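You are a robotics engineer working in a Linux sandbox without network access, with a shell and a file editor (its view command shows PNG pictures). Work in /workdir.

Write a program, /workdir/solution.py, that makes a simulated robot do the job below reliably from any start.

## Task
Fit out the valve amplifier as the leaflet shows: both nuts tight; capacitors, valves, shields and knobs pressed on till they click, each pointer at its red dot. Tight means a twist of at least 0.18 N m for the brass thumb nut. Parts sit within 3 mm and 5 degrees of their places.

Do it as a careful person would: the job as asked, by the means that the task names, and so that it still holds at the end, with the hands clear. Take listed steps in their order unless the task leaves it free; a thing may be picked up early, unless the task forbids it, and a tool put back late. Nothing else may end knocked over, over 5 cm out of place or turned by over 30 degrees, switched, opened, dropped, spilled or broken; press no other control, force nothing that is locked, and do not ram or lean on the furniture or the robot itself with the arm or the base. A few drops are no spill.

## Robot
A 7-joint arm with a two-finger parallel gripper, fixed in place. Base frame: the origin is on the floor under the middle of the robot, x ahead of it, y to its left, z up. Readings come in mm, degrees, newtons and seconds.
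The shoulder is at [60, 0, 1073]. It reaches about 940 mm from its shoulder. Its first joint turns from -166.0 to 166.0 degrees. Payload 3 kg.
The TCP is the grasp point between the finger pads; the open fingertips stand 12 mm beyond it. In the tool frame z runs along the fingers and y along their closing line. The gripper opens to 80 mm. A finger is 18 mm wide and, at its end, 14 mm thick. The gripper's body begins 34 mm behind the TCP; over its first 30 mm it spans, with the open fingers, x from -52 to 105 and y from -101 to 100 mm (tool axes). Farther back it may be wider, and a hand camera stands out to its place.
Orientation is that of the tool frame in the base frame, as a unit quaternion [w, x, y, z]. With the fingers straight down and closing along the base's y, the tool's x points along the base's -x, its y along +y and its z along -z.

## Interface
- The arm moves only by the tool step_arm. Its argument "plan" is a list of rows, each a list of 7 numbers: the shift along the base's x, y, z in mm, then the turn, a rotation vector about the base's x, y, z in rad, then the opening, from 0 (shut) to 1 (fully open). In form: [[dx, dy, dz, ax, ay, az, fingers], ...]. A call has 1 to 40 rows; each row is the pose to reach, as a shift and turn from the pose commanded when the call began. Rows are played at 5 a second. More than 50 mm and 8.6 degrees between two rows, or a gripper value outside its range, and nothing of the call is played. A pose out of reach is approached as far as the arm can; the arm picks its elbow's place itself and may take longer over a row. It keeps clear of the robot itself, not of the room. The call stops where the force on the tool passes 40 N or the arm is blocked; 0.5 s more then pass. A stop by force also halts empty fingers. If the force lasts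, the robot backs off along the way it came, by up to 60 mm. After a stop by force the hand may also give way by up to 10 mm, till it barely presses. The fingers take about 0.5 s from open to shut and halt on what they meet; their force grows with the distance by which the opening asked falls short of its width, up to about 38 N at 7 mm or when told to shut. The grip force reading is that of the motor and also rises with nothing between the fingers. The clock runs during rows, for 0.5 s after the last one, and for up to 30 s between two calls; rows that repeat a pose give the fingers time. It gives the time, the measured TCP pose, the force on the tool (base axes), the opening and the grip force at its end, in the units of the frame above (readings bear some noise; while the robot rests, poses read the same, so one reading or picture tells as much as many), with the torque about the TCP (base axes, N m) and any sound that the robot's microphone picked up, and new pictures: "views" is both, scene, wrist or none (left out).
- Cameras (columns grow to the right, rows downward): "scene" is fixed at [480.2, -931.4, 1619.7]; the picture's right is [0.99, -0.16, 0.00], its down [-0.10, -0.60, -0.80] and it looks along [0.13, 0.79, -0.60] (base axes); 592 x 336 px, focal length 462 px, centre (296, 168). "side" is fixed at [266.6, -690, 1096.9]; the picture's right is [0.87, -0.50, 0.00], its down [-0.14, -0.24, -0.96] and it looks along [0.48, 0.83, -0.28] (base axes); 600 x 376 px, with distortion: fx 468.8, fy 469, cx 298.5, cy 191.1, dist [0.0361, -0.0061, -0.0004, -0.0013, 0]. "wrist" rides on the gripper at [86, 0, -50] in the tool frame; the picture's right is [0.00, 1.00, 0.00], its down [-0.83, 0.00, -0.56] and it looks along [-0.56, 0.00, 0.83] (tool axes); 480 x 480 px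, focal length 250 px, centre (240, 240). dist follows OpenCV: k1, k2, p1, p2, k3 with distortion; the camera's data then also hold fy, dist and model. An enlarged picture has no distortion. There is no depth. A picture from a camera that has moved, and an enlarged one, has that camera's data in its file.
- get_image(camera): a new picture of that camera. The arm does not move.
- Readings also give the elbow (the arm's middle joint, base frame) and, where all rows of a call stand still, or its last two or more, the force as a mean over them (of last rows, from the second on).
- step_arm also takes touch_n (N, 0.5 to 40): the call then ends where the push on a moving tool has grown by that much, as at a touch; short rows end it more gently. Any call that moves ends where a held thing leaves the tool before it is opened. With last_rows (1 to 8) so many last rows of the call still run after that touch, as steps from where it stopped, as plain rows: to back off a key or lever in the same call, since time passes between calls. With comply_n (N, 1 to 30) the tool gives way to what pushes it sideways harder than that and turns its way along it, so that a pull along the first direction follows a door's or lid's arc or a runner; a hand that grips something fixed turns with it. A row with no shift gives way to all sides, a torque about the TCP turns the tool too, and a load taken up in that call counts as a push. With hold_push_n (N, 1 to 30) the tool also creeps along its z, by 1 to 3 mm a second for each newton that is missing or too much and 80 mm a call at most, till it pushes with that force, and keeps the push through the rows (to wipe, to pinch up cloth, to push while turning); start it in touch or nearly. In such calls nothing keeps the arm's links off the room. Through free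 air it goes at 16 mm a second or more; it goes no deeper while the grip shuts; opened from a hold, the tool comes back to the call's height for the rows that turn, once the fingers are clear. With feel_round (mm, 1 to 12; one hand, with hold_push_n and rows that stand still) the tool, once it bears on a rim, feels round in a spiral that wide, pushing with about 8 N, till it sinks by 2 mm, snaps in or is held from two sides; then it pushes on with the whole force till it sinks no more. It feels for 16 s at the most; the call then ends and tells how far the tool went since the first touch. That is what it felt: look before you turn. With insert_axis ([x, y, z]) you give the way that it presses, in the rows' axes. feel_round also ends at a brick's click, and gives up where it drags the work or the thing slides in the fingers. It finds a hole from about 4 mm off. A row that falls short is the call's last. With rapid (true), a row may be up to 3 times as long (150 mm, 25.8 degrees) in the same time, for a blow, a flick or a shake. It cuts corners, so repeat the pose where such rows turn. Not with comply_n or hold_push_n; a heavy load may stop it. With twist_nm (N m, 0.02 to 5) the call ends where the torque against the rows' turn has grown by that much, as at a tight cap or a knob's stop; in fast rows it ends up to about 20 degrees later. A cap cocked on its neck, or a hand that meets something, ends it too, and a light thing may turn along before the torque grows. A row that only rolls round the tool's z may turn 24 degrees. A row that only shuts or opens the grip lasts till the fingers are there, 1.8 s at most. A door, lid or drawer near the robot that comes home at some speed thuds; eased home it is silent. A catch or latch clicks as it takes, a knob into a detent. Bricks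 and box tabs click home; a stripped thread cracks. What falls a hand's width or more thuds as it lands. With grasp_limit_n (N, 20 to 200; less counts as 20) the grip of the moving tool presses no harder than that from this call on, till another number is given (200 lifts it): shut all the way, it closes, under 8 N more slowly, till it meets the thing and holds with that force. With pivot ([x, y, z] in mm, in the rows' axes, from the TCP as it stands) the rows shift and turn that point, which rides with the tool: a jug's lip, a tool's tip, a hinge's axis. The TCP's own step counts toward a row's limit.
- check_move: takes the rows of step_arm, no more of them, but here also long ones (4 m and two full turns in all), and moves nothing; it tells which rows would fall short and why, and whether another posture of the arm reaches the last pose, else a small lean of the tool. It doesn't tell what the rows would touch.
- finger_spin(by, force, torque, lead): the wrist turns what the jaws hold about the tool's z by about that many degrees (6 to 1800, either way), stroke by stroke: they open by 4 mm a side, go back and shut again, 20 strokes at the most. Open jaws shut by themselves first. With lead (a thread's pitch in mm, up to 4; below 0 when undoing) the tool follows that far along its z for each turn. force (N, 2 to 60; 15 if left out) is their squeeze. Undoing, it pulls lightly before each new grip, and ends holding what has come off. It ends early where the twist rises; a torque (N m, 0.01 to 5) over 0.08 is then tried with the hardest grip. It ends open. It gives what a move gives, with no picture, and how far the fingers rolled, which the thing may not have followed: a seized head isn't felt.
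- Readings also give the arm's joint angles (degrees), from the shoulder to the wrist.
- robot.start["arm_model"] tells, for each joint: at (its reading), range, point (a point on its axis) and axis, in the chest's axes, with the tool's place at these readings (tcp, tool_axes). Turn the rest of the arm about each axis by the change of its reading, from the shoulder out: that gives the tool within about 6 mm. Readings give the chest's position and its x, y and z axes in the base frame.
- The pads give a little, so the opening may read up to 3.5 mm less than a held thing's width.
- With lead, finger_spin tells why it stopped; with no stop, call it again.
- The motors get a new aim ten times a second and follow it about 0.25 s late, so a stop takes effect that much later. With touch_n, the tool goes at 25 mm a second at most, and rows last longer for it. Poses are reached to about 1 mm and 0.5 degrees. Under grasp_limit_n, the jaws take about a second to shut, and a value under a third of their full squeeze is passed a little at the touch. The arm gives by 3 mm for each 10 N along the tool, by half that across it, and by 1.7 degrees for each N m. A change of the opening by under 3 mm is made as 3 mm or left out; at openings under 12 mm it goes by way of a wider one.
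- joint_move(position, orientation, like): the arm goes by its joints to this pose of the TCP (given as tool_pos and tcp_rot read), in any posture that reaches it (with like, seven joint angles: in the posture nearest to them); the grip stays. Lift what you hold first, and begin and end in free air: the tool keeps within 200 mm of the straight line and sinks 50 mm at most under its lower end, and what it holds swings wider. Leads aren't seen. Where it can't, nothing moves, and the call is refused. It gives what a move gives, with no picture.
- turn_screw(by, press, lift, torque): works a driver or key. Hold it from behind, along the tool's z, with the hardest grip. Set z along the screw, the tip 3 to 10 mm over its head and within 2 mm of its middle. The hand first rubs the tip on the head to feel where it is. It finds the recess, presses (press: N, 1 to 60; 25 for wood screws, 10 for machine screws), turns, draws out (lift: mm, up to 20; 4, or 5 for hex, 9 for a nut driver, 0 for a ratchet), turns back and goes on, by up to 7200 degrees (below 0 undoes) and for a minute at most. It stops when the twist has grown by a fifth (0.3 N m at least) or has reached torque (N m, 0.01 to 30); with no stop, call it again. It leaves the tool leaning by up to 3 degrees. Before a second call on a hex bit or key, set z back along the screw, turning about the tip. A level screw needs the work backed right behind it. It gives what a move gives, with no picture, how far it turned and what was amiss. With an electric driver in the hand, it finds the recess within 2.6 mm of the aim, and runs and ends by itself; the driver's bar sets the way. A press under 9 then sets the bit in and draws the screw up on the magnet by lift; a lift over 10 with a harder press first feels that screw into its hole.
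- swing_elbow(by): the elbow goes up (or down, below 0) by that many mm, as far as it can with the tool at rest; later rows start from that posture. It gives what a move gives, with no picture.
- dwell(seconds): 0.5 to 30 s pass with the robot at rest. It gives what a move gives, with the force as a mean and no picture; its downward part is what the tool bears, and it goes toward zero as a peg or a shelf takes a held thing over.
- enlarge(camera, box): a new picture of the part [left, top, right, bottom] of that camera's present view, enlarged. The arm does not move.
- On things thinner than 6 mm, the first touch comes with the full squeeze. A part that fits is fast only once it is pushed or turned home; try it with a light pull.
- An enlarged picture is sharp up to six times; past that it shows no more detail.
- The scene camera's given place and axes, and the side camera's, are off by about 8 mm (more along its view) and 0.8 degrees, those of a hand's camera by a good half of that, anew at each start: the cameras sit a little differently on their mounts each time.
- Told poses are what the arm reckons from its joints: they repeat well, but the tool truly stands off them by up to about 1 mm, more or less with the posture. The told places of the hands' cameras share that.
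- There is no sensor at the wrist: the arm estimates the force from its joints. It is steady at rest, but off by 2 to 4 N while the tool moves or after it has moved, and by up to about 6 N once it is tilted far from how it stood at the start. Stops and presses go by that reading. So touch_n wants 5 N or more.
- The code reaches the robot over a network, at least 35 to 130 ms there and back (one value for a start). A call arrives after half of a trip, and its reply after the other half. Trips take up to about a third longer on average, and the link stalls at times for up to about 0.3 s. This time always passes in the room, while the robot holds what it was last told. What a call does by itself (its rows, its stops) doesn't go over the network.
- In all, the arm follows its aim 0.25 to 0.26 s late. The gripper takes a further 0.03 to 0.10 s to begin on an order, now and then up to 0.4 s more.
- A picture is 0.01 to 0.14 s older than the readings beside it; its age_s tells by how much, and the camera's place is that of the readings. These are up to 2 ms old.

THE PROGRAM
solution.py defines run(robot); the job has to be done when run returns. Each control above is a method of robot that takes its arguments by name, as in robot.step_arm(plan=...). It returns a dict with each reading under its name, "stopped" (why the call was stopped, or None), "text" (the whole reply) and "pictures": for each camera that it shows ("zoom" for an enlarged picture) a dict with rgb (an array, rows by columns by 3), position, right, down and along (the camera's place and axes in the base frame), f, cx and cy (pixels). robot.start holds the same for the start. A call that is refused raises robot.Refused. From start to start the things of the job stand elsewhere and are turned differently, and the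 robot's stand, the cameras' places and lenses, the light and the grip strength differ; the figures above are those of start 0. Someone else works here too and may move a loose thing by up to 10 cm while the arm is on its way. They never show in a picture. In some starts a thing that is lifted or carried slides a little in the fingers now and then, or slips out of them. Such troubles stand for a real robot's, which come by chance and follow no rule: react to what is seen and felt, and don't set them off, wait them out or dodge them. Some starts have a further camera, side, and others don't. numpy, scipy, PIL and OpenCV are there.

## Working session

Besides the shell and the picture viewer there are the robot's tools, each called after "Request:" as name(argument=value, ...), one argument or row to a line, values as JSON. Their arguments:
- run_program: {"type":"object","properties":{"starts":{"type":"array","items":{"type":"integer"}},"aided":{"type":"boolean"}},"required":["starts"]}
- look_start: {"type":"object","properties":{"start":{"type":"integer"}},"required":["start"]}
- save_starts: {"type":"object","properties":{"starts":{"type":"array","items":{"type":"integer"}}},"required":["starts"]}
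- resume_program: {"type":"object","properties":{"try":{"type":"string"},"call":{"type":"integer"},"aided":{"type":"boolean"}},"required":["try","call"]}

Start 0 reads:
clock: 0.0
tool_pos: [370.7, 312.8, 1044.0]
tcp_rot: [0.0, -0.002, 1.0, -0.001]
wrist_force: [0.0, -0.1, 0.2]
ft_torque: [-0.01, -0.01, 0.01]
finger_gap: 80.0
gripper_force: 0.1
joint angles: [44.8, -16.5, 0.3, 140.8, 0.0, 55.7, 45.0]
elbow: [52.1, -7.2, 1399.0]
chest position: [0.1, -0.0, 1073.0]
chest axes: [[1.0, 0.0, 0.0], [0.0, 1.0, 0.0], [0.0, 0.0, 1.0]]
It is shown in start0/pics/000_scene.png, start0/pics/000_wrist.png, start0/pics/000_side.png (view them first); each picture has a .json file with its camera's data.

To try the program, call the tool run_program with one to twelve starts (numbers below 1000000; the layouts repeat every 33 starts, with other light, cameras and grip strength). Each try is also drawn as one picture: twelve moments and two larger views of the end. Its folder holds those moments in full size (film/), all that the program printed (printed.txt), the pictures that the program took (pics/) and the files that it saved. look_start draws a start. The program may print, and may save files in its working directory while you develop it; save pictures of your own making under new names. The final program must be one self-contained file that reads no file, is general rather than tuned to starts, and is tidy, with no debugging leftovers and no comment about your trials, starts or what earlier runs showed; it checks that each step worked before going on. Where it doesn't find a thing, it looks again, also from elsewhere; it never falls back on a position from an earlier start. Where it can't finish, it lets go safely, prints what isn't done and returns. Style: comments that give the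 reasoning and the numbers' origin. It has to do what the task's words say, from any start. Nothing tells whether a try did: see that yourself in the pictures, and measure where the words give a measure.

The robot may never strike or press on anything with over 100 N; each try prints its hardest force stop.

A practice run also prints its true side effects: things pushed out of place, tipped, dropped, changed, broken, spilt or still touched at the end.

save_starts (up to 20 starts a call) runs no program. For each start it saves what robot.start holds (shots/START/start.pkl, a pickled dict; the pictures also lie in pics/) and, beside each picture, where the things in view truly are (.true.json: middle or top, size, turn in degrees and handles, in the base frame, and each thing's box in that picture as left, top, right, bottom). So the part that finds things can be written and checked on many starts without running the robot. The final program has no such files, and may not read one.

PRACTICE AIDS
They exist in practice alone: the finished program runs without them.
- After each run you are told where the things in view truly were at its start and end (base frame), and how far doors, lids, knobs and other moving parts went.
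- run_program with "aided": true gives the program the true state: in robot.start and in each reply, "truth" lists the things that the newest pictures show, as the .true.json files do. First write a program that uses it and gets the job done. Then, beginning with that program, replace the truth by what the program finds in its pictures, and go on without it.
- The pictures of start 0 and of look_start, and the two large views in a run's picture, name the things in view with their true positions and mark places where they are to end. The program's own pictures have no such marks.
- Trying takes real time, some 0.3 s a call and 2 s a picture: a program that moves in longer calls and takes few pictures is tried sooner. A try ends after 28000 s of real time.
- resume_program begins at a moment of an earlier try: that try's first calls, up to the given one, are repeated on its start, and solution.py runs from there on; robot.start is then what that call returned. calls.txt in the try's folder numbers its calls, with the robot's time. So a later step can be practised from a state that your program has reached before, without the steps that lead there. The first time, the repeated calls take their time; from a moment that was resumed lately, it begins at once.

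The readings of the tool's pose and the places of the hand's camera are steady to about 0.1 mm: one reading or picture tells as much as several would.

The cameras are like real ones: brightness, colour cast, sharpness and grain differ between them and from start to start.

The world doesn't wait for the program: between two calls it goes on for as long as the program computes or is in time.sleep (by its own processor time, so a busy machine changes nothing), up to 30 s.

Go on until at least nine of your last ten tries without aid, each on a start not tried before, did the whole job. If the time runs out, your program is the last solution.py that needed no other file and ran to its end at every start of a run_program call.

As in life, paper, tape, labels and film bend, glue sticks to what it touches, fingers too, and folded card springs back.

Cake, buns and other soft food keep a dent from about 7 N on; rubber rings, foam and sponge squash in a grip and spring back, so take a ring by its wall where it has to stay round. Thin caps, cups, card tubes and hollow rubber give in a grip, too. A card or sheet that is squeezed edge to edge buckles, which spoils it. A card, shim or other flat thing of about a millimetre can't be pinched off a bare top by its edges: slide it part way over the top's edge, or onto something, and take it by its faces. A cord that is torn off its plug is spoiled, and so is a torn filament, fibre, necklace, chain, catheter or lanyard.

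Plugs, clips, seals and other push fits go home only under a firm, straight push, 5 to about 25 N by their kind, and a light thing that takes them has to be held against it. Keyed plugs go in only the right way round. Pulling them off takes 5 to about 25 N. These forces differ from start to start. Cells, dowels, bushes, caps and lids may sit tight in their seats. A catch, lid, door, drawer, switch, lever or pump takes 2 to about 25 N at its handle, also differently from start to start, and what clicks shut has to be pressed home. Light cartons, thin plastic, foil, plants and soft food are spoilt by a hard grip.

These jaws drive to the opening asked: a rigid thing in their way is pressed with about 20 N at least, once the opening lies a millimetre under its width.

```bash
cd /workdir; ls -laR . | head -50; cat start0/pics/*.json; nproc; free -g; python3 -c "import sys,numpy,scipy,cv2;print(sys.version,numpy.__version__,scipy.__version__,cv2.__version__)"
```

```text
.:
total 16
drwxr-xr-x  4 agent agent 4096 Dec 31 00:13 .
drwxr-xr-x 22 root  root  4096 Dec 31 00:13 ..
drwxr-xr-x  2 agent agent 4096 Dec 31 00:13 pics
drwxr-xr-x  3 agent agent 4096 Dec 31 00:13 start0

./pics:
total 8
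drwxr-xr-x 2 agent agent 4096 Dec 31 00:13 .
drwxr-xr-x 4 agent agent 4096 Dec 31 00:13 ..

./start0:
total 12
drwxr-xr-x 3 agent agent 4096 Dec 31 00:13 .
drwxr-xr-x 4 agent agent 4096 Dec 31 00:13 ..
drwxr-xr-x 2 agent agent 4096 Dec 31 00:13 pics

./start0/pics:
total 1100
drwxr-xr-x 2 agent agent   4096 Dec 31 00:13 .
drwxr-xr-x 3 agent agent   4096 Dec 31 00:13 ..
-rw-r--r-- 1 agent agent    197 Jan  1  1970 000_scene.json
-rw-r--r-- 1 agent agent 387955 Jan  1  1970 000_scene.png
-rw-r--r-- 1 agent agent    277 Jan  1  1970 000_side.json
-rw-r--r-- 1 agent agent 396163 Jan  1  1970 000_side.png
-rw-r--r-- 1 agent agent    194 Jan  1  1970 000_wrist.json
-rw-r--r-- 1 agent agent 318881 Jan  1  1970 000_wrist.png
{"position": [480.2, -931.4, 1619.7], "right": [0.9875, -0.1575, 0.0], "down": [-0.0952, -0.5968, -0.7967], "along": [0.1255, 0.7868, -0.6043], "f": 461.6, "cx": 296.0, "cy": 168.0, "age_s": 0.126}{"position": [266.6, -690.0, 1096.9], "right": [0.8667, -0.4988, 0.0], "down": [-0.1383, -0.2403, -0.9608], "along": [0.4793, 0.8327, -0.2773], "f": 468.8, "cx": 298.5, "cy": 191.1, "fy": 469.0, "dist": [0.0361, -0.0061, -0.0004, -0.0013, 0], "model": "radial", "age_s": 0.137}{"position": [286.2, 312.2, 1094.2], "right": [-0.0013, 1.0, -0.0006], "down": [0.8274, 0.0014, 0.5617], "along": [0.5617, 0.0003, -0.8274], "f": 250.1, "cx": 240.0, "cy": 240.0, "age_s": 0.131}2
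               total        used        free      shared  buff/cache   available
Mem:               3           0           3           0           0           3
Swap:              0           0           0
3.13.15 (main, Aug  5 2026, 12:25:43) [GCC 15.3.0] 2.3.5 1.16.1 4.12.0
```

View /workdir/start0/pics/000_scene.png

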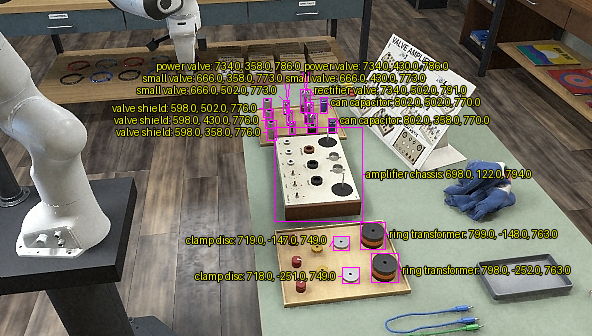

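View /workdir/start0/pics/000_wrist.png

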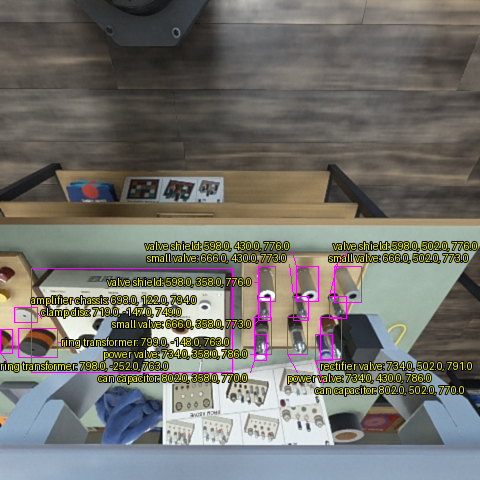

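View /workdir/start0/pics/000_side.png

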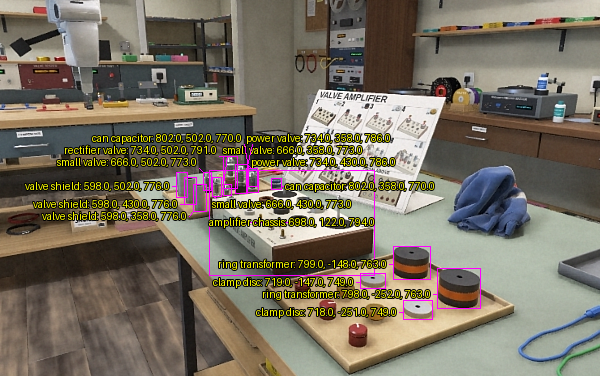

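Request:
save_starts(
  starts=[0,1,2,3,4,5,6,7,8,9,10,11,12,13,14,15,16,17,18,19],
)

```text
shots/0: start.pkl, pics/000_scene.true.json, pics/000_wrist.true.json, pics/000_side.true.json
shots/1: start.pkl, pics/000_scene.true.json, pics/000_wrist.true.json, pics/000_side.true.json
shots/2: start.pkl, pics/000_scene.true.json, pics/000_wrist.true.json, pics/000_side.true.json
shots/3: start.pkl, pics/000_scene.true.json, pics/000_wrist.true.json, pics/000_side.true.json
shots/4: start.pkl, pics/000_scene.true.json, pics/000_wrist.true.json, pics/000_side.true.json
shots/5: start.pkl, pics/000_scene.true.json, pics/000_wrist.true.json, pics/000_side.true.json
shots/6: start.pkl, pics/000_scene.true.json, pics/000_wrist.true.json, pics/000_side.true.json
shots/7: start.pkl, pics/000_scene.true.json, pics/000_wrist.true.json, pics/000_side.true.json
shots/8: start.pkl, pics/000_scene.true.json, pics/000_wrist.true.json, pics/000_side.true.json
shots/9: start.pkl, pics/000_scene.true.json, pics/000_wrist.true.json, pics/000_side.true.json
shots/10: start.pkl, pics/000_scene.true.json, pics/000_wrist.true.json, pics/000_side.true.json
shots/11: start.pkl, pics/000_scene.true.json, pics/000_wrist.true.json, pics/000_side.true.json
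shots/12: start.pkl, pics/000_scene.true.json, pics/000_wrist.true.json, pics/000_side.true.json
shots/13: start.pkl, pics/000_scene.true.json, pics/000_wrist.true.json, pics/000_side.true.json
shots/14: start.pkl, pics/000_scene.true.json, pics/000_wrist.true.json, pics/000_side.true.json
shots/15: start.pkl, pics/000_scene.true.json, pics/000_wrist.true.json, pics/000_side.true.json
shots/16: start.pkl, pics/000_scene.true.json, pics/000_wrist.true.json, pics/000_side.true.json
shots/17: start.pkl, pics/000_scene.true.json, pics/000_wrist.true.json, pics/000_side.true.json
shots/18: start.pkl, pics/000_scene.true.json, pics/000_wrist.true.json, pics/000_side.true.json
shots/19: start.pkl, pics/000_scene.true.json, pics/000_wrist.true.json, pics/000_side.true.json
```

```bash
cd /workdir; ls shots/0 shots/0/pics; cat shots/0/pics/000_scene.true.json; echo; python3 -c "
import pickle
d=pickle.load(open('shots/0/start.pkl','rb'))
for k,v in d.items():
    if k!='pictures': print(k,':',v)
for k,v in d['pictures'].items(): print(k,{a:(b if a!='rgb' else b.shape) for a,b in v.items()})
"
```

```text
shots/0:
pics
start.pkl

shots/0/pics:
000_scene.json
000_scene.png
000_scene.true.json
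000_side.json
000_side.png
000_side.true.json
000_wrist.json
000_wrist.png
000_wrist.true.json
{"time_s": 0.0, "things": [{"name": "amplifier chassis", "centre": [698.0, 122.0, 794.0], "size": [344.0, 204.0, 109.0], "yaw": -92.0, "tilt": 0, "foot_top_z": [740.0, 849.0], "box": [274, 127, 362, 221]}, {"name": "ring transformer", "centre": [799.0, -148.0, 763.0], "size": [58.0, 58.0, 36.0], "yaw": -91.0, "tilt": 0, "foot_top_z": [745.0, 781.0], "box": [360, 222, 385, 249]}, {"name": "clamp disc", "centre": [719.0, -147.0, 749.0], "size": [40.0, 40.0, 8.0], "yaw": -91.0, "tilt": 0, "foot_top_z": [745.0, 753.0], "box": [333, 236, 349, 250]}, {"name": "ring transformer", "centre": [798.0, -252.0, 763.0], "size": [58.0, 58.0, 36.0], "yaw": -91.0, "tilt": 0, "foot_top_z": [745.0, 781.0], "box": [371, 253, 398, 282]}, {"name": "clamp disc", "centre": [718.0, -251.0, 749.0], "size": [40.0, 40.0, 8.0], "yaw": -91.0, "tilt": 0, "foot_top_z": [745.0, 753.0], "box": [342, 267, 359, 283]}, {"name": "small valve", "centre": [666.0, 502.0, 773.0], "size": [21.0, 21.0, 57.0], "yaw": -90.0, "tilt": 0, "foot_top_z": [745.0, 802.0], "box": [283, 100, 289, 113]}, {"name": "valve shield", "centre": [598.0, 502.0, 776.0], "size": [26.0, 26.0, 62.0], "yaw": -90.0, "tilt": 0, "foot_top_z": [745.0, 807.0], "box": [263, 98, 271, 117]}, {"name": "small valve", "centre": [666.0, 430.0, 773.0], "size": [21.0, 21.0, 57.0], "yaw": -90.0, "tilt": 0, "foot_top_z": [745.0, 802.0], "box": [286, 110, 292, 124]}, {"name": "valve shield", "centre": [598.0, 430.0, 776.0], "size": [26.0, 26.0, 62.0], "yaw": -90.0, "tilt": 0, "foot_top_z": [745.0, 807.0], "box": [265, 109, 273, 128]}, {"name": "small valve", "centre": [666.0, 358.0, 773.0], "size": [21.0, 21.0, 57.0], "yaw": -90.0, "tilt": 0, "foot_top_z": [745.0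, 802.0], "box": [289, 121, 295, 134]}, {"name": "valve shield", "centre": [598.0, 358.0, 776.0], "size": [26.0, 26.0, 62.0], "yaw": -90.0, "tilt": 0, "foot_top_z": [745.0, 807.0], "box": [267, 120, 276, 140]}, {"name": "rectifier valve", "centre": [734.0, 502.0, 791.0], "size": [37.0, 37.0, 93.0], "yaw": -90.0, "tilt": 0, "foot_top_z": [745.0, 838.0], "box": [300, 89, 310, 112]}, {"name": "power valve", "centre": [734.0, 430.0, 786.0], "size": [31.0, 31.0, 83.0], "yaw": -90.0, "tilt": 0, "foot_top_z": [745.0, 828.0], "box": [304, 102, 313, 123]}, {"name": "power valve", "centre": [734.0, 358.0, 786.0], "size": [31.0, 31.0, 83.0], "yaw": -90.0, "tilt": 0, "foot_top_z": [745.0, 828.0], "box": [307, 113, 317, 133]}, {"name": "can capacitor", "centre": [802.0, 502.0, 770.0], "size": [25.0, 25.0, 50.0], "yaw": -90.0, "tilt": 0, "foot_top_z": [745.0, 795.0], "box": [320, 97, 327, 113]}, {"name": "can capacitor", "centre": [802.0, 358.0, 770.0], "size": [25.0, 25.0, 50.0], "yaw": -90.0, "tilt": 0, "foot_top_z": [745.0, 795.0], "box": [328, 118, 336, 132]}]}
stopped : None
text : clock: 0.0
tool_pos: [370.7, 312.8, 1044.0]
tcp_rot: [0.0, -0.002, 1.0, -0.001]
wrist_force: [0.0, -0.1, 0.2]
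ft_torque: [-0.01, -0.01, 0.01]
finger_gap: 80.0
gripper_force: 0.1
joint angles: [44.8, -16.5, 0.3, 140.8, 0.0, 55.7, 45.0]
elbow: [52.1, -7.2, 1399.0]
chest position: [0.1, -0.0, 1073.0]
chest axes: [[1.0, 0.0, 0.0], [0.0, 1.0, 0.0], [0.0, 0.0, 1.0]]
clock : 0.0
tool_pos : [370.7, 312.8, 1044.0]
tcp_rot : [0.0, -0.002, 1.0, -0.001]
wrist_force : [0.0, -0.1, 0.2]
ft_torque : [-0.01, -0.01, 0.01]
finger_gap : 80.0
gripper_force : 0.1
joint angles : [44.8, -16.5, 0.3, 140.8, 0.0, 55.7, 45.0]
elbow : [52.1, -7.2, 1399.0]
chest position : [0.1, -0.0, 1073.0]
chest axes : [[1.0, 0.0, 0.0], [0.0, 1.0, 0.0], [0.0, 0.0, 1.0]]
arm_model : {'at': [44.83, -16.52, 0.34, 140.84, 0.05, 55.72, 44.95], 'range': [[-164.0, 164.0], [-99.0, 99.0], [-164.0, 164.0], [6.0, 174.0], [-164.0, 164.0], [-33.0, 179.0], [-209.0, 119.0]], 'point': [[60.0, 0.0, 0.0], [60.0, 0.0, 0.0], [-3.7, -63.4, 302.9], [52.0, -7.3, 326.4], [308.6, 250.4, 178.1], [308.6, 250.4, 178.1], [370.8, 312.7, 71.0]], 'axis': [[0.0, 0.0, 1.0], [-0.705, 0.7092, 0.0], [-0.2017, -0.2005, 0.9587], [-0.709, 0.7052, -0.0017], [0.5831, 0.585, -0.5637], [-0.7087, 0.7055, -0.001], [0.0003, -0.0011, -1.0]], 'slides': [False, False, False, False, False, False, False], 'tcp': [370.8, 312.6, -29.0], 'tool_axes': [[-1.0, -0.003, -0.0003], [-0.003, 1.0, -0.0011], [0.0003, -0.0011, -1.0]]}
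scene {'position': array([ 480.2, -931.4, 1619.7]), 'right': array([ 0.9875, -0.1575,  0.    ]), 'down': array([-0.0952, -0.5968, -0.7967]), 'along': array([ 0.1255,  0.7868, -0.6043]), 'f': 461.6, 'cx': 296.0, 'cy': 168.0, 'age_s': 0.126, 'rgb': (336, 592, 3)}
wrist {'position': array([ 286.2,  312.2, 1094.2]), 'right': array([-1.3e-03,  1.0e+00, -6.0e-04]), 'down': array([0.8274, 0.0014, 0.5617]), 'along': array([ 5.617e-01,  3.000e-04, -8.274e-01]), 'f': 250.1, 'cx': 240.0, 'cy': 240.0, 'age_s': 0.131, 'rgb': (480, 480, 3)}
side {'position': array([ 266.6, -690. , 1096.9]), 'right': array([ 0.8667, -0.4988,  0.    ]), 'down': array([-0.1383, -0.2403, -0.9608]), 'along': array([ 0.4793,  0.8327, -0.2773]), 'f': 468.8, 'cx': 298.5, 'cy': 191.1, 'fy': 469.0, 'dist': array([ 0.0361, -0.0061, -0.0004, -0.0013,  0.    ]), 'model': 'radial', 'age_s': 0.137, 'rgb': (376, 600, 3)}
```

Request:
save_starts(
  starts=[20,21,22,23,24,25,26,27,28,29,30,31,32],
)

```text
shots/20: start.pkl, pics/000_scene.true.json, pics/000_wrist.true.json, pics/000_side.true.json
shots/21: start.pkl, pics/000_scene.true.json, pics/000_wrist.true.json, pics/000_side.true.json
shots/22: start.pkl, pics/000_scene.true.json, pics/000_wrist.true.json, pics/000_side.true.json
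shots/23: start.pkl, pics/000_scene.true.json, pics/000_wrist.true.json, pics/000_side.true.json
shots/24: start.pkl, pics/000_scene.true.json, pics/000_wrist.true.json, pics/000_side.true.json
shots/25: start.pkl, pics/000_scene.true.json, pics/000_wrist.true.json, pics/000_side.true.json
shots/26: start.pkl, pics/000_scene.true.json, pics/000_wrist.true.json, pics/000_side.true.json
shots/27: start.pkl, pics/000_scene.true.json, pics/000_wrist.true.json, pics/000_side.true.json
shots/28: start.pkl, pics/000_scene.true.json, pics/000_wrist.true.json, pics/000_side.true.json
shots/29: start.pkl, pics/000_scene.true.json, pics/000_wrist.true.json, pics/000_side.true.json
shots/30: start.pkl, pics/000_scene.true.json, pics/000_wrist.true.json, pics/000_side.true.json
shots/31: start.pkl, pics/000_scene.true.json, pics/000_wrist.true.json, pics/000_side.true.json
shots/32: start.pkl, pics/000_scene.true.json, pics/000_wrist.true.json, pics/000_side.true.json
```

```bash
cd /workdir; mkdir -p tmp; cat > tmp/a.py <<'E'
import pickle,json,glob,numpy as np
from PIL import Image
for s in range(33):
    d=pickle.load(open(f'shots/{s}/start.pkl','rb'))
    th={}
    for f in glob.glob(f'shots/{s}/pics/*.true.json'):
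        for t in json.load(open(f))['things']:
            th[(t['name'],tuple(t['centre']))]=t
    print(s,d['tool_pos'],d['chest position'],list(d['pictures']), d['pictures']['scene']['position'], d['pictures']['scene']['f'], d['pictures']['wrist']['f'])
    print('    ',[(k[0][:9],[int(x) for x in k[1]],int(t['yaw'])) for k,t in sorted(th.items())])
ims=[Image.open(f'shots/{s}/pics/000_scene.png') for s in range(12)]
W=Image.new('RGB',(592*3,336*4))
for i,im in enumerate(ims): W.paste(im,(592*(i%3),336*(i//3)))
W.save('tmp/m.png')
E
python3 tmp/a.py
```

```text
0 [370.7, 312.8, 1044.0] [0.1, -0.0, 1073.0] ['scene', 'wrist', 'side'] [ 480.2 -931.4 1619.7] 461.6 250.1
     [('amplifier', [698, 122, 794], -92), ('can capac', [802, 358, 770], -90), ('can capac', [802, 502, 770], -90), ('clamp dis', [718, -251, 749], -91), ('clamp dis', [719, -147, 749], -91), ('power val', [734, 358, 786], -90), ('power val', [734, 430, 786], -90), ('rectifier', [734, 502, 791], -90), ('ring tran', [798, -252, 763], -91), ('ring tran', [799, -148, 763], -91), ('small val', [666, 358, 773], -90), ('small val', [666, 430, 773], -90), ('small val', [666, 502, 773], -90), ('valve shi', [598, 358, 776], -90), ('valve shi', [598, 430, 776], -90), ('valve shi', [598, 502, 776], -90)]
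1 [421.5, -204.3, 1096.2] [0.1, -0.1, 1073.0] ['scene', 'wrist', 'side'] [ 183.2  742.2 1545.9] 365.2 250.1
     [('amplifier', [612, 171, 794], -90), ('can capac', [703, 551, 770], -89), ('can capac', [706, 407, 770], -89), ('clamp dis', [618, -103, 749], -83), ('clamp dis', [630, -206, 749], -83), ('power val', [636, 477, 786], -89), ('power val', [638, 405, 786], -89), ('rectifier', [635, 549, 791], -89), ('ring tran', [698, -94, 763], -83), ('ring tran', [710, -197, 763], -83), ('small val', [567, 548, 773], -89), ('small val', [568, 476, 773], -89), ('small val', [570, 404, 773], -89), ('valve shi', [499, 547, 776], -89), ('valve shi', [500, 475, 776], -89), ('valve shi', [502, 403, 776], -89)]
2 [390.0, -268.6, 1015.8] [-0.1, 0.1, 1073.2] ['scene', 'wrist', 'side'] [ 307.1  570.1 1632.1] 355.3 250.1
     [('amplifier', [667, 12, 794], -90), ('can capac', [752, 258, 770], -90), ('can capac', [752, 402, 770], -90), ('clamp dis', [672, -350, 749], -92), ('clamp dis', [675, -246, 749], -92), ('power val', [684, 258, 786], -90), ('power val', [684, 330, 786], -90), ('rectifier', [684, 402, 791], -90), ('ring tran', [752, -352, 763], -92), ('ring tran', [755, -248, 763], -92), ('small val', [616, 258, 773], -90), ('small val', [616, 330, 773], -90), ('small val', [616, 402, 773], -90), ('valve shi', [548, 258, 776], -90), ('valve shi', [548, 330, 776], -90), ('valve shi', [548, 402, 776], -90)]
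3 [336.9, 432.0, 1098.5] [-0.2, -0.1, 1073.0] ['scene', 'wrist', 'side'] [  16.5 -380.6 1484.5] 406.1 250.1
     [('amplifier', [673, 158, 794], -93), ('can capac', [752, 408, 770], -90), ('can capac', [752, 552, 770], -90), ('clamp dis', [638, -225, 749], -98), ('clamp dis', [652, -122, 749], -98), ('power val', [684, 408, 786], -90), ('power val', [684, 480, 786], -90), ('rectifier', [684, 552, 791], -90), ('ring tran', [717, -236, 763], -98), ('ring tran', [731, -133, 763], -98), ('small val', [616, 408, 773], -90), ('small val', [616, 480, 773], -90), ('small val', [616, 552, 773], -90), ('valve shi', [548, 408, 776], -90), ('valve shi', [548, 480, 776], -90), ('valve shi', [548, 552, 776], -90)]
4 [410.3, -282.5, 1028.2] [-0.0, -0.1, 1072.9] ['scene', 'wrist', 'side'] [ 234.7  895.9 1976.9] 461.6 250.1
     [('amplifier', [679, 170, 794], -89), ('can capac', [752, 408, 770], -90), ('can capac', [752, 552, 770], -90), ('clamp dis', [659, -115, 749], -88), ('clamp dis', [662, -219, 749], -88), ('power val', [684, 408, 786], -90), ('power val', [684, 480, 786], -90), ('rectifier', [684, 552, 791], -90), ('ring tran', [739, -113, 763], -88), ('ring tran', [742, -217, 763], -88), ('small val', [616, 408, 773], -90), ('small val', [616, 480, 773], -90), ('small val', [616, 552, 773], -90), ('valve shi', [548, 408, 776], -90), ('valve shi', [548, 480, 776], -90), ('valve shi', [548, 552, 776], -90)]
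5 [377.7, 142.9, 1095.4] [0.1, 0.0, 1073.0] ['scene', 'wrist', 'side'] [ 203.  -556.  1603.9] 354.5 250.1
     [('amplifier', [601, 64, 794], -93), ('can capac', [702, 305, 770], -92), ('can capac', [708, 449, 770], -92), ('clamp dis', [600, -323, 749], -92), ('clamp dis', [604, -220, 749], -92), ('power val', [634, 308, 786], -92), ('power val', [637, 380, 786], -92), ('rectifier', [640, 452, 791], -92), ('ring tran', [680, -326, 763], -92), ('ring tran', [684, -222, 763], -92), ('small val', [567, 310, 773], -92), ('small val', [569, 382, 773], -92), ('small val', [572, 454, 773], -92), ('valve shi', [499, 313, 776], -92), ('valve shi', [501, 385, 776], -92), ('valve shi', [504, 457, 776], -92)]
6 [387.9, 284.7, 1015.0] [0.0, 0.1, 1073.0] ['scene', 'wrist', 'side'] [ 179.8 -284.7 1699.1] 377.3 250.1
     [('amplifier', [740, 110, 794], -82), ('can capac', [802, 358, 770], -90), ('can capac', [802, 502, 770], -90), ('clamp dis', [689, -280, 749], -94), ('clamp dis', [697, -177, 749], -94), ('power val', [734, 358, 786], -90), ('power val', [734, 430, 786], -90), ('rectifier', [734, 502, 791], -90), ('ring tran', [769, -286, 763], -94), ('ring tran', [777, -183, 763], -94), ('small val', [666, 358, 773], -90), ('small val', [666, 430, 773], -90), ('small val', [666, 502, 773], -90), ('valve shi', [598, 358, 776], -90), ('valve shi', [598, 430, 776], -90), ('valve shi', [598, 502, 776], -90)]
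7 [525.2, -139.6, 1095.5] [-0.0, 0.1, 1073.0] ['scene', 'wrist', 'side'] [ 258.7  745.5 1994.5] 461.6 250.1
     [('amplifier', [712, 106, 794], -84), ('can capac', [798, 504, 770], -89), ('can capac', [801, 360, 770], -89), ('clamp dis', [718, -262, 749], -90), ('clamp dis', [718, -158, 749], -90), ('power val', [731, 430, 786], -89), ('power val', [733, 358, 786], -89), ('rectifier', [730, 502, 791], -89), ('ring tran', [798, -262, 763], -90), ('ring tran', [798, -158, 763], -90), ('small val', [662, 501, 773], -89), ('small val', [663, 429, 773], -89), ('small val', [665, 357, 773], -89), ('valve shi', [594, 499, 776], -89), ('valve shi', [595, 427, 776], -89), ('valve shi', [597, 355, 776], -89)]
8 [419.1, 187.4, 1037.3] [0.0, -0.0, 1073.0] ['scene', 'wrist', 'side'] [ 189.2 -539.6 1419.4] 381.4 250.1
     [('amplifier', [656, 157, 794], -86), ('can capac', [752, 408, 770], -90), ('can capac', [752, 552, 770], -90), ('clamp dis', [668, -212, 749], -90), ('clamp dis', [668, -108, 749], -90), ('power val', [684, 408, 786], -90), ('power val', [684, 480, 786], -90), ('rectifier', [684, 552, 791], -90), ('ring tran', [748, -212, 763], -90), ('ring tran', [748, -108, 763], -90), ('small val', [616, 408, 773], -90), ('small val', [616, 480, 773], -90), ('small val', [616, 552, 773], -90), ('valve shi', [548, 408, 776], -90), ('valve shi', [548, 480, 776], -90), ('valve shi', [548, 552, 776], -90)]
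9 [320.7, 363.6, 1094.5] [0.0, 0.2, 1073.0] ['scene', 'wrist', 'side'] [ 193.3 -551.3 1433. ] 371.1 250.1
     [('amplifier', [591, 213, 794], -97), ('can capac', [702, 458, 770], -90), ('can capac', [702, 602, 770], -90), ('clamp dis', [603, -182, 749], -90), ('clamp dis', [603, -78, 749], -90), ('power val', [634, 458, 786], -90), ('power val', [634, 530, 786], -90), ('rectifier', [634, 602, 791], -90), ('ring tran', [683, -182, 763], -90), ('ring tran', [683, -78, 763], -90), ('small val', [566, 458, 773], -90), ('small val', [566, 530, 773], -90), ('small val', [566, 602, 773], -90), ('valve shi', [498, 458, 776], -90), ('valve shi', [498, 530, 776], -90), ('valve shi', [498, 602, 776], -90)]
10 [444.5, -84.6, 1097.7] [-0.1, -0.0, 1073.0] ['scene', 'wrist', 'side'] [ 176.2  503.6 1694.3] 404.6 250.1
     [('amplifier', [685, 110, 794], -84), ('can capac', [752, 358, 770], -90), ('can capac', [752, 502, 770], -90), ('clamp dis', [681, -164, 749], -85), ('clamp dis', [690, -267, 749], -85), ('power val', [684, 358, 786], -90), ('power val', [684, 430, 786], -90), ('rectifier', [684, 502, 791], -90), ('ring tran', [760, -157, 763], -85), ('ring tran', [769, -260, 763], -85), ('small val', [616, 358, 773], -90), ('small val', [616, 430, 773], -90), ('small val', [616, 502, 773], -90), ('valve shi', [548, 358, 776], -90), ('valve shi', [548, 430, 776], -90), ('valve shi', [548, 502, 776], -90)]
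11 [396.4, -46.0, 1061.1] [0.0, -0.1, 1073.0] ['scene', 'wrist', 'side'] [ 311.1  714.4 1556.5] 346.4 250.1
     [('amplifier', [591, 70, 794], -88), ('can capac', [702, 308, 770], -90), ('can capac', [702, 452, 770], -90), ('clamp dis', [596, -213, 749], -83), ('clamp dis', [608, -317, 749], -83), ('power val', [634, 308, 786], -90), ('power val', [634, 380, 786], -90), ('rectifier', [634, 452, 791], -90), ('ring tran', [676, -204, 763], -83), ('ring tran', [688, -308, 763], -83), ('small val', [566, 308, 773], -90), ('small val', [566, 380, 773], -90), ('small val', [566, 452, 773], -90), ('valve shi', [498, 308, 776], -90), ('valve shi', [498, 380, 776], -90), ('valve shi', [498, 452, 776], -90)]
12 [384.5, 296.0, 1086.3] [-0.1, -0.1, 1073.0] ['scene', 'wrist', 'side'] [ 365.9 1181.7 1601.3] 461.6 250.1
     [('amplifier', [692, 97, 794], -92), ('can capac', [800, 503, 770], -89), ('can capac', [801, 359, 770], -89), ('clamp dis', [723, -161, 749], -88), ('clamp dis', [726, -265, 749], -88), ('power val', [733, 358, 786], -89), ('power val', [733, 430, 786], -89), ('rectifier', [732, 502, 791], -89), ('ring tran', [803, -159, 763], -88), ('ring tran', [806, -263, 763], -88), ('small val', [664, 502, 773], -89), ('small val', [665, 358, 773], -89), ('small val', [665, 430, 773], -89), ('valve shi', [596, 501, 776], -89), ('valve shi', [597, 357, 776], -89), ('valve shi', [597, 429, 776], -89)]
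13 [454.0, 325.5, 1032.1] [0.1, 0.1, 1073.1] ['scene', 'wrist', 'side'] [ 476.1 1029.3 1933.8] 459.8 250.1
     [('amplifier', [641, 161, 794], -90), ('can capac', [752, 408, 770], -90), ('can capac', [752, 552, 770], -90), ('clamp dis', [660, -122, 749], -84), ('clamp dis', [670, -225, 749], -84), ('power val', [684, 408, 786], -90), ('power val', [684, 480, 786], -90), ('rectifier', [684, 552, 791], -90), ('ring tran', [740, -114, 763], -84), ('ring tran', [750, -218, 763], -84), ('small val', [616, 408, 773], -90), ('small val', [616, 480, 773], -90), ('small val', [616, 552, 773], -90), ('valve shi', [548, 408, 776], -90), ('valve shi', [548, 480, 776], -90), ('valve shi', [548, 552, 776], -90)]
14 [425.6, -233.2, 1051.3] [-0.1, -0.2, 1073.0] ['scene', 'wrist', 'side'] [ 261.4  563.8 1667. ] 395.7 250.1
     [('amplifier', [735, 53, 794], -89), ('can capac', [797, 446, 770], -87), ('can capac', [805, 303, 770], -87), ('clamp dis', [711, -213, 749], -89), ('clamp dis', [712, -317, 749], -89), ('power val', [733, 371, 786], -87), ('power val', [738, 299, 786], -87), ('rectifier', [729, 442, 791], -87), ('ring tran', [791, -211, 763], -89), ('ring tran', [792, -315, 763], -89), ('small val', [661, 438, 773], -87), ('small val', [665, 367, 773], -87), ('small val', [670, 295, 773], -87), ('valve shi', [593, 434, 776], -87), ('valve shi', [598, 363, 776], -87), ('valve shi', [602, 291, 776], -87)]
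15 [446.1, -237.5, 1018.7] [0.0, -0.1, 1073.1] ['scene', 'wrist', 'side'] [ 604.7  892.  1388.7] 381.4 250.1
     [('amplifier', [710, 47, 794], -90), ('can capac', [796, 296, 770], -93), ('can capac', [802, 440, 770], -93), ('clamp dis', [711, -312, 749], -90), ('clamp dis', [711, -208, 749], -90), ('power val', [728, 300, 786], -93), ('power val', [731, 371, 786], -93), ('rectifier', [734, 443, 791], -93), ('ring tran', [791, -311, 763], -90), ('ring tran', [791, -207, 763], -90), ('small val', [660, 303, 773], -93), ('small val', [663, 375, 773], -93), ('small val', [667, 447, 773], -93), ('valve shi', [592, 306, 776], -93), ('valve shi', [595, 378, 776], -93), ('valve shi', [599, 450, 776], -93)]
16 [471.9, -96.0, 1089.8] [0.1, -0.2, 1073.0] ['scene', 'wrist', 'side'] [ 258.6  735.5 1613. ] 397.9 250.1
     [('amplifier', [552, 110, 794], -97), ('can capac', [649, 352, 770], -90), ('can capac', [650, 496, 770], -90), ('clamp dis', [550, -169, 749], -89), ('clamp dis', [552, -273, 749], -89), ('power val', [581, 352, 786], -90), ('power val', [581, 424, 786], -90), ('rectifier', [582, 496, 791], -90), ('ring tran', [630, -167, 763], -89), ('ring tran', [632, -271, 763], -89), ('small val', [513, 352, 773], -90), ('small val', [513, 424, 773], -90), ('small val', [514, 496, 773], -90), ('valve shi', [445, 353, 776], -90), ('valve shi', [445, 425, 776], -90), ('valve shi', [446, 497, 776], -90)]
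17 [411.1, 258.5, 1106.9] [-0.0, 0.1, 1073.1] ['scene', 'wrist', 'side'] [ 347.3 -490.1 1616.3] 327.2 250.1
     [('amplifier', [652, 114, 794], -91), ('can capac', [752, 358, 770], -90), ('can capac', [752, 502, 770], -90), ('clamp dis', [656, -167, 749], -84), ('clamp dis', [667, -270, 749], -84), ('power val', [684, 358, 786], -90), ('power val', [684, 430, 786], -90), ('rectifier', [684, 502, 791], -90), ('ring tran', [735, -158, 763], -84), ('ring tran', [747, -262, 763], -84), ('small val', [616, 358, 773], -90), ('small val', [616, 430, 773], -90), ('small val', [616, 502, 773], -90), ('valve shi', [548, 358, 776], -90), ('valve shi', [548, 430, 776], -90), ('valve shi', [548, 502, 776], -90)]
18 [362.8, -132.4, 1034.8] [-0.1, -0.1, 1073.1] ['scene', 'wrist', 'side'] [ -24.1  674.9 1879.3] 461.6 250.1
     [('amplifier', [716, 104, 794], -93), ('can capac', [802, 501, 770], -88), ('can capac', [807, 357, 770], -88), ('clamp dis', [695, -280, 749], -92), ('clamp dis', [699, -176, 749], -92), ('power val', [737, 427, 786], -88), ('power val', [739, 355, 786], -88), ('rectifier', [734, 499, 791], -88), ('ring tran', [775, -283, 763], -92), ('ring tran', [779, -179, 763], -92), ('small val', [666, 497, 773], -88), ('small val', [669, 425, 773], -88), ('small val', [671, 353, 773], -88), ('valve shi', [598, 494, 776], -88), ('valve shi', [601, 423, 776], -88), ('valve shi', [603, 351, 776], -88)]
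19 [423.4, -52.5, 1084.3] [-0.0, 0.1, 1072.8] ['scene', 'wrist', 'side'] [ 168.8  689.5 1512.8] 397.4 250.1
     [('amplifier', [656, 63, 794], -92), ('can capac', [752, 308, 770], -90), ('can capac', [752, 452, 770], -90), ('clamp dis', [663, -309, 749], -90), ('clamp dis', [663, -205, 749], -90), ('power val', [684, 308, 786], -90), ('power val', [684, 380, 786], -90), ('rectifier', [684, 452, 791], -90), ('ring tran', [743, -309, 763], -90), ('ring tran', [743, -205, 763], -90), ('small val', [616, 308, 773], -90), ('small val', [616, 380, 773], -90), ('small val', [616, 452, 773], -90), ('valve shi', [548, 308, 776], -90), ('valve shi', [548, 380, 776], -90), ('valve shi', [548, 452, 776], -90)]
20 [353.2, -328.3, 1009.3] [-0.2, 0.0, 1073.0] ['scene', 'wrist', 'side'] [ 350.9  786.6 1525.7] 369.1 250.1
     [('amplifier', [678, 68, 794], -94), ('can capac', [752, 308, 770], -90), ('can capac', [752, 452, 770], -90), ('clamp dis', [643, -321, 749], -97), ('clamp dis', [657, -218, 749], -97), ('power val', [684, 308, 786], -90), ('power val', [684, 380, 786], -90), ('rectifier', [684, 452, 791], -90), ('ring tran', [722, -331, 763], -97), ('ring tran', [736, -228, 763], -97), ('small val', [616, 308, 773], -90), ('small val', [616, 380, 773], -90), ('small val', [616, 452, 773], -90), ('valve shi', [548, 308, 776], -90), ('valve shi', [548, 380, 776], -90), ('valve shi', [548, 452, 776], -90)]
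21 [478.8, -12.0, 1033.9] [-0.1, -0.2, 1073.1] ['scene', 'wrist', 'side'] [ 115.8  591.5 1625.5] 435.6 250.1
     [('amplifier', [572, 101, 794], -93), ('can capac', [653, 500, 770], -89), ('can capac', [656, 356, 770], -89), ('clamp dis', [568, -262, 749], -90), ('clamp dis', [568, -158, 749], -90), ('power val', [587, 427, 786], -89), ('power val', [588, 355, 786], -89), ('rectifier', [585, 499, 791], -89), ('ring tran', [648, -262, 763], -90), ('ring tran', [648, -158, 763], -90), ('small val', [517, 497, 773], -89), ('small val', [519, 425, 773], -89), ('small val', [520, 353, 773], -89), ('valve shi', [449, 496, 776], -89), ('valve shi', [451, 424, 776], -89), ('valve shi', [452, 352, 776], -89)]
22 [485.0, -104.6, 1071.3] [0.0, 0.1, 1073.1] ['scene', 'wrist', 'side'] [ 393.3  736.4 1690.8] 388.8 250.1
     [('amplifier', [558, 107, 794], -92), ('can capac', [652, 358, 770], -90), ('can capac', [652, 502, 770], -90), ('clamp dis', [536, -276, 749], -96), ('clamp dis', [547, -173, 749], -96), ('power val', [584, 358, 786], -90), ('power val', [584, 430, 786], -90), ('rectifier', [584, 502, 791], -90), ('ring tran', [615, -285, 763], -96), ('ring tran', [626, -181, 763], -96), ('small val', [516, 358, 773], -90), ('small val', [516, 430, 773], -90), ('small val', [516, 502, 773], -90), ('valve shi', [448, 358, 776], -90), ('valve shi', [448, 430, 776], -90), ('valve shi', [448, 502, 776], -90)]
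23 [451.3, -0.2, 1047.5] [-0.2, 0.0, 1073.0] ['scene', 'wrist', 'side'] [  82.  1172.3 1545.8] 461.6 250.1
     [('amplifier', [682, 166, 794], -88), ('can capac', [752, 408, 770], -90), ('can capac', [752, 552, 770], -90), ('clamp dis', [676, -208, 749], -90), ('clamp dis', [676, -104, 749], -90), ('power val', [684, 408, 786], -90), ('power val', [684, 480, 786], -90), ('rectifier', [684, 552, 791], -90), ('ring tran', [756, -208, 763], -90), ('ring tran', [756, -104, 763], -90), ('small val', [616, 408, 773], -90), ('small val', [616, 480, 773], -90), ('small val', [616, 552, 773], -90), ('valve shi', [548, 408, 776], -90), ('valve shi', [548, 480, 776], -90), ('valve shi', [548, 552, 776], -90)]
24 [326.7, 402.3, 1018.1] [0.0, -0.0, 1072.9] ['scene', 'wrist', 'side'] [ 366.4 1142.6 1782. ] 461.6 250.1
     [('amplifier', [628, 148, 794], -89), ('can capac', [696, 546, 770], -87), ('can capac', [703, 403, 770], -87), ('clamp dis', [605, -108, 749], -89), ('clamp dis', [608, -212, 749], -89), ('power val', [631, 471, 786], -87), ('power val', [635, 400, 786], -87), ('rectifier', [628, 543, 791], -87), ('ring tran', [685, -106, 763], -89), ('ring tran', [688, -210, 763], -89), ('small val', [560, 540, 773], -87), ('small val', [563, 468, 773], -87), ('small val', [567, 397, 773], -87), ('valve shi', [492, 537, 776], -87), ('valve shi', [496, 465, 776], -87), ('valve shi', [499, 393, 776], -87)]
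25 [408.4, 383.1, 1021.5] [0.0, 0.1, 1073.0] ['scene', 'wrist', 'side'] [ 315.1 -742.1 1391. ] 368.3 250.1
     [('amplifier', [644, 52, 794], -88), ('can capac', [752, 308, 770], -90), ('can capac', [752, 452, 770], -90), ('clamp dis', [654, -217, 749], -84), ('clamp dis', [665, -321, 749], -84), ('power val', [684, 308, 786], -90), ('power val', [684, 380, 786], -90), ('rectifier', [684, 452, 791], -90), ('ring tran', [733, -208, 763], -84), ('ring tran', [745, -312, 763], -84), ('small val', [616, 308, 773], -90), ('small val', [616, 380, 773], -90), ('small val', [616, 452, 773], -90), ('valve shi', [548, 308, 776], -90), ('valve shi', [548, 380, 776], -90), ('valve shi', [548, 452, 776], -90)]
26 [459.2, 95.5, 1027.0] [-0.1, 0.0, 1073.1] ['scene', 'wrist', 'side'] [  251.  -1008.9  1650. ] 461.6 250.1
     [('amplifier', [692, 4, 794], -89), ('can capac', [752, 258, 770], -90), ('can capac', [752, 402, 770], -90), ('clamp dis', [660, -259, 749], -85), ('clamp dis', [669, -363, 749], -85), ('power val', [684, 258, 786], -90), ('power val', [684, 330, 786], -90), ('rectifier', [684, 402, 791], -90), ('ring tran', [740, -253, 763], -85), ('ring tran', [748, -356, 763], -85), ('small val', [616, 258, 773], -90), ('small val', [616, 330, 773], -90), ('small val', [616, 402, 773], -90), ('valve shi', [548, 258, 776], -90), ('valve shi', [548, 330, 776], -90), ('valve shi', [548, 402, 776], -90)]
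27 [433.1, -217.9, 1014.2] [-0.1, 0.0, 1072.8] ['scene', 'wrist', 'side'] [ 158.   657.9 1534.3] 396.4 250.1
     [('amplifier', [644, 60, 794], -92), ('can capac', [752, 308, 770], -90), ('can capac', [752, 452, 770], -90), ('clamp dis', [660, -205, 749], -87), ('clamp dis', [666, -309, 749], -87), ('power val', [684, 308, 786], -90), ('power val', [684, 380, 786], -90), ('rectifier', [684, 452, 791], -90), ('ring tran', [740, -200, 763], -87), ('ring tran', [746, -304, 763], -87), ('small val', [616, 308, 773], -90), ('small val', [616, 380, 773], -90), ('small val', [616, 452, 773], -90), ('valve shi', [548, 308, 776], -90), ('valve shi', [548, 380, 776], -90), ('valve shi', [548, 452, 776], -90)]
28 [379.5, -303.7, 1072.9] [-0.0, 0.1, 1073.0] ['scene', 'wrist', 'side'] [ 125.2  638.5 1465.5] 385.8 250.1
     [('amplifier', [598, -6, 794], -90), ('can capac', [702, 258, 770], -90), ('can capac', [702, 402, 770], -90), ('clamp dis', [618, -362, 749], -90), ('clamp dis', [618, -258, 749], -90), ('power val', [634, 258, 786], -90), ('power val', [634, 330, 786], -90), ('rectifier', [634, 402, 791], -90), ('ring tran', [698, -362, 763], -90), ('ring tran', [698, -258, 763], -90), ('small val', [566, 258, 773], -90), ('small val', [566, 330, 773], -90), ('small val', [566, 402, 773], -90), ('valve shi', [498, 258, 776], -90), ('valve shi', [498, 330, 776], -90), ('valve shi', [498, 402, 776], -90)]
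29 [414.7, -116.0, 1014.4] [-0.1, 0.0, 1073.1] ['scene', 'wrist', 'side'] [  72.4  767.1 1456.2] 376.4 250.1
     [('amplifier', [561, 159, 794], -96), ('can capac', [652, 409, 770], -90), ('can capac', [652, 553, 770], -90), ('clamp dis', [548, -118, 749], -84), ('clamp dis', [559, -221, 749], -84), ('power val', [584, 409, 786], -90), ('power val', [584, 481, 786], -90), ('rectifier', [584, 553, 791], -90), ('ring tran', [628, -109, 763], -84), ('ring tran', [639, -213, 763], -84), ('small val', [516, 409, 773], -90), ('small val', [516, 481, 773], -90), ('small val', [516, 553, 773], -90), ('valve shi', [448, 409, 776], -90), ('valve shi', [448, 481, 776], -90), ('valve shi', [448, 553, 776], -90)]
30 [429.0, 322.6, 1006.5] [-0.1, -0.1, 1073.0] ['scene', 'wrist', 'side'] [-112.2 -887.3 1586. ] 461.6 250.1
     [('amplifier', [636, 77, 794], -90), ('can capac', [702, 308, 770], -90), ('can capac', [702, 452, 770], -90), ('clamp dis', [616, -206, 749], -82), ('clamp dis', [630, -309, 749], -82), ('power val', [634, 308, 786], -90), ('power val', [634, 380, 786], -90), ('rectifier', [634, 452, 791], -90), ('ring tran', [695, -195, 763], -82), ('ring tran', [710, -298, 763], -82), ('small val', [566, 308, 773], -90), ('small val', [566, 380, 773], -90), ('small val', [566, 452, 773], -90), ('valve shi', [498, 308, 776], -90), ('valve shi', [498, 380, 776], -90), ('valve shi', [498, 452, 776], -90)]
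31 [473.3, 108.0, 1047.0] [0.2, -0.1, 1073.1] ['scene', 'wrist', 'side'] [  -5.8 -453.4 1452.1] 433.7 250.1
     [('amplifier', [650, 58, 794], -96), ('can capac', [752, 308, 770], -90), ('can capac', [752, 452, 770], -90), ('clamp dis', [646, -315, 749], -91), ('clamp dis', [648, -211, 749], -91), ('power val', [684, 308, 786], -90), ('power val', [684, 380, 786], -90), ('rectifier', [684, 452, 791], -90), ('ring tran', [726, -316, 763], -91), ('ring tran', [728, -212, 763], -91), ('small val', [616, 308, 773], -90), ('small val', [616, 380, 773], -90), ('small val', [616, 452, 773], -90), ('valve shi', [548, 308, 776], -90), ('valve shi', [548, 380, 776], -90), ('valve shi', [548, 452, 776], -90)]
32 [548.4, -48.3, 1040.7] [-0.0, 0.0, 1073.0] ['scene', 'wrist', 'side'] [  81.8  926.1 1782. ] 461.6 250.1
     [('amplifier', [653, 64, 794], -89), ('can capac', [752, 308, 770], -90), ('can capac', [752, 452, 770], -90), ('clamp dis', [645, -296, 749], -91), ('clamp dis', [646, -192, 749], -91), ('power val', [684, 308, 786], -90), ('power val', [684, 380, 786], -90), ('rectifier', [684, 452, 791], -90), ('ring tran', [725, -297, 763], -91), ('ring tran', [726, -193, 763], -91), ('small val', [616, 308, 773], -90), ('small val', [616, 380, 773], -90), ('small val', [616, 452, 773], -90), ('valve shi', [548, 308, 776], -90), ('valve shi', [548, 380, 776], -90), ('valve shi', [548, 452, 776], -90)]
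```

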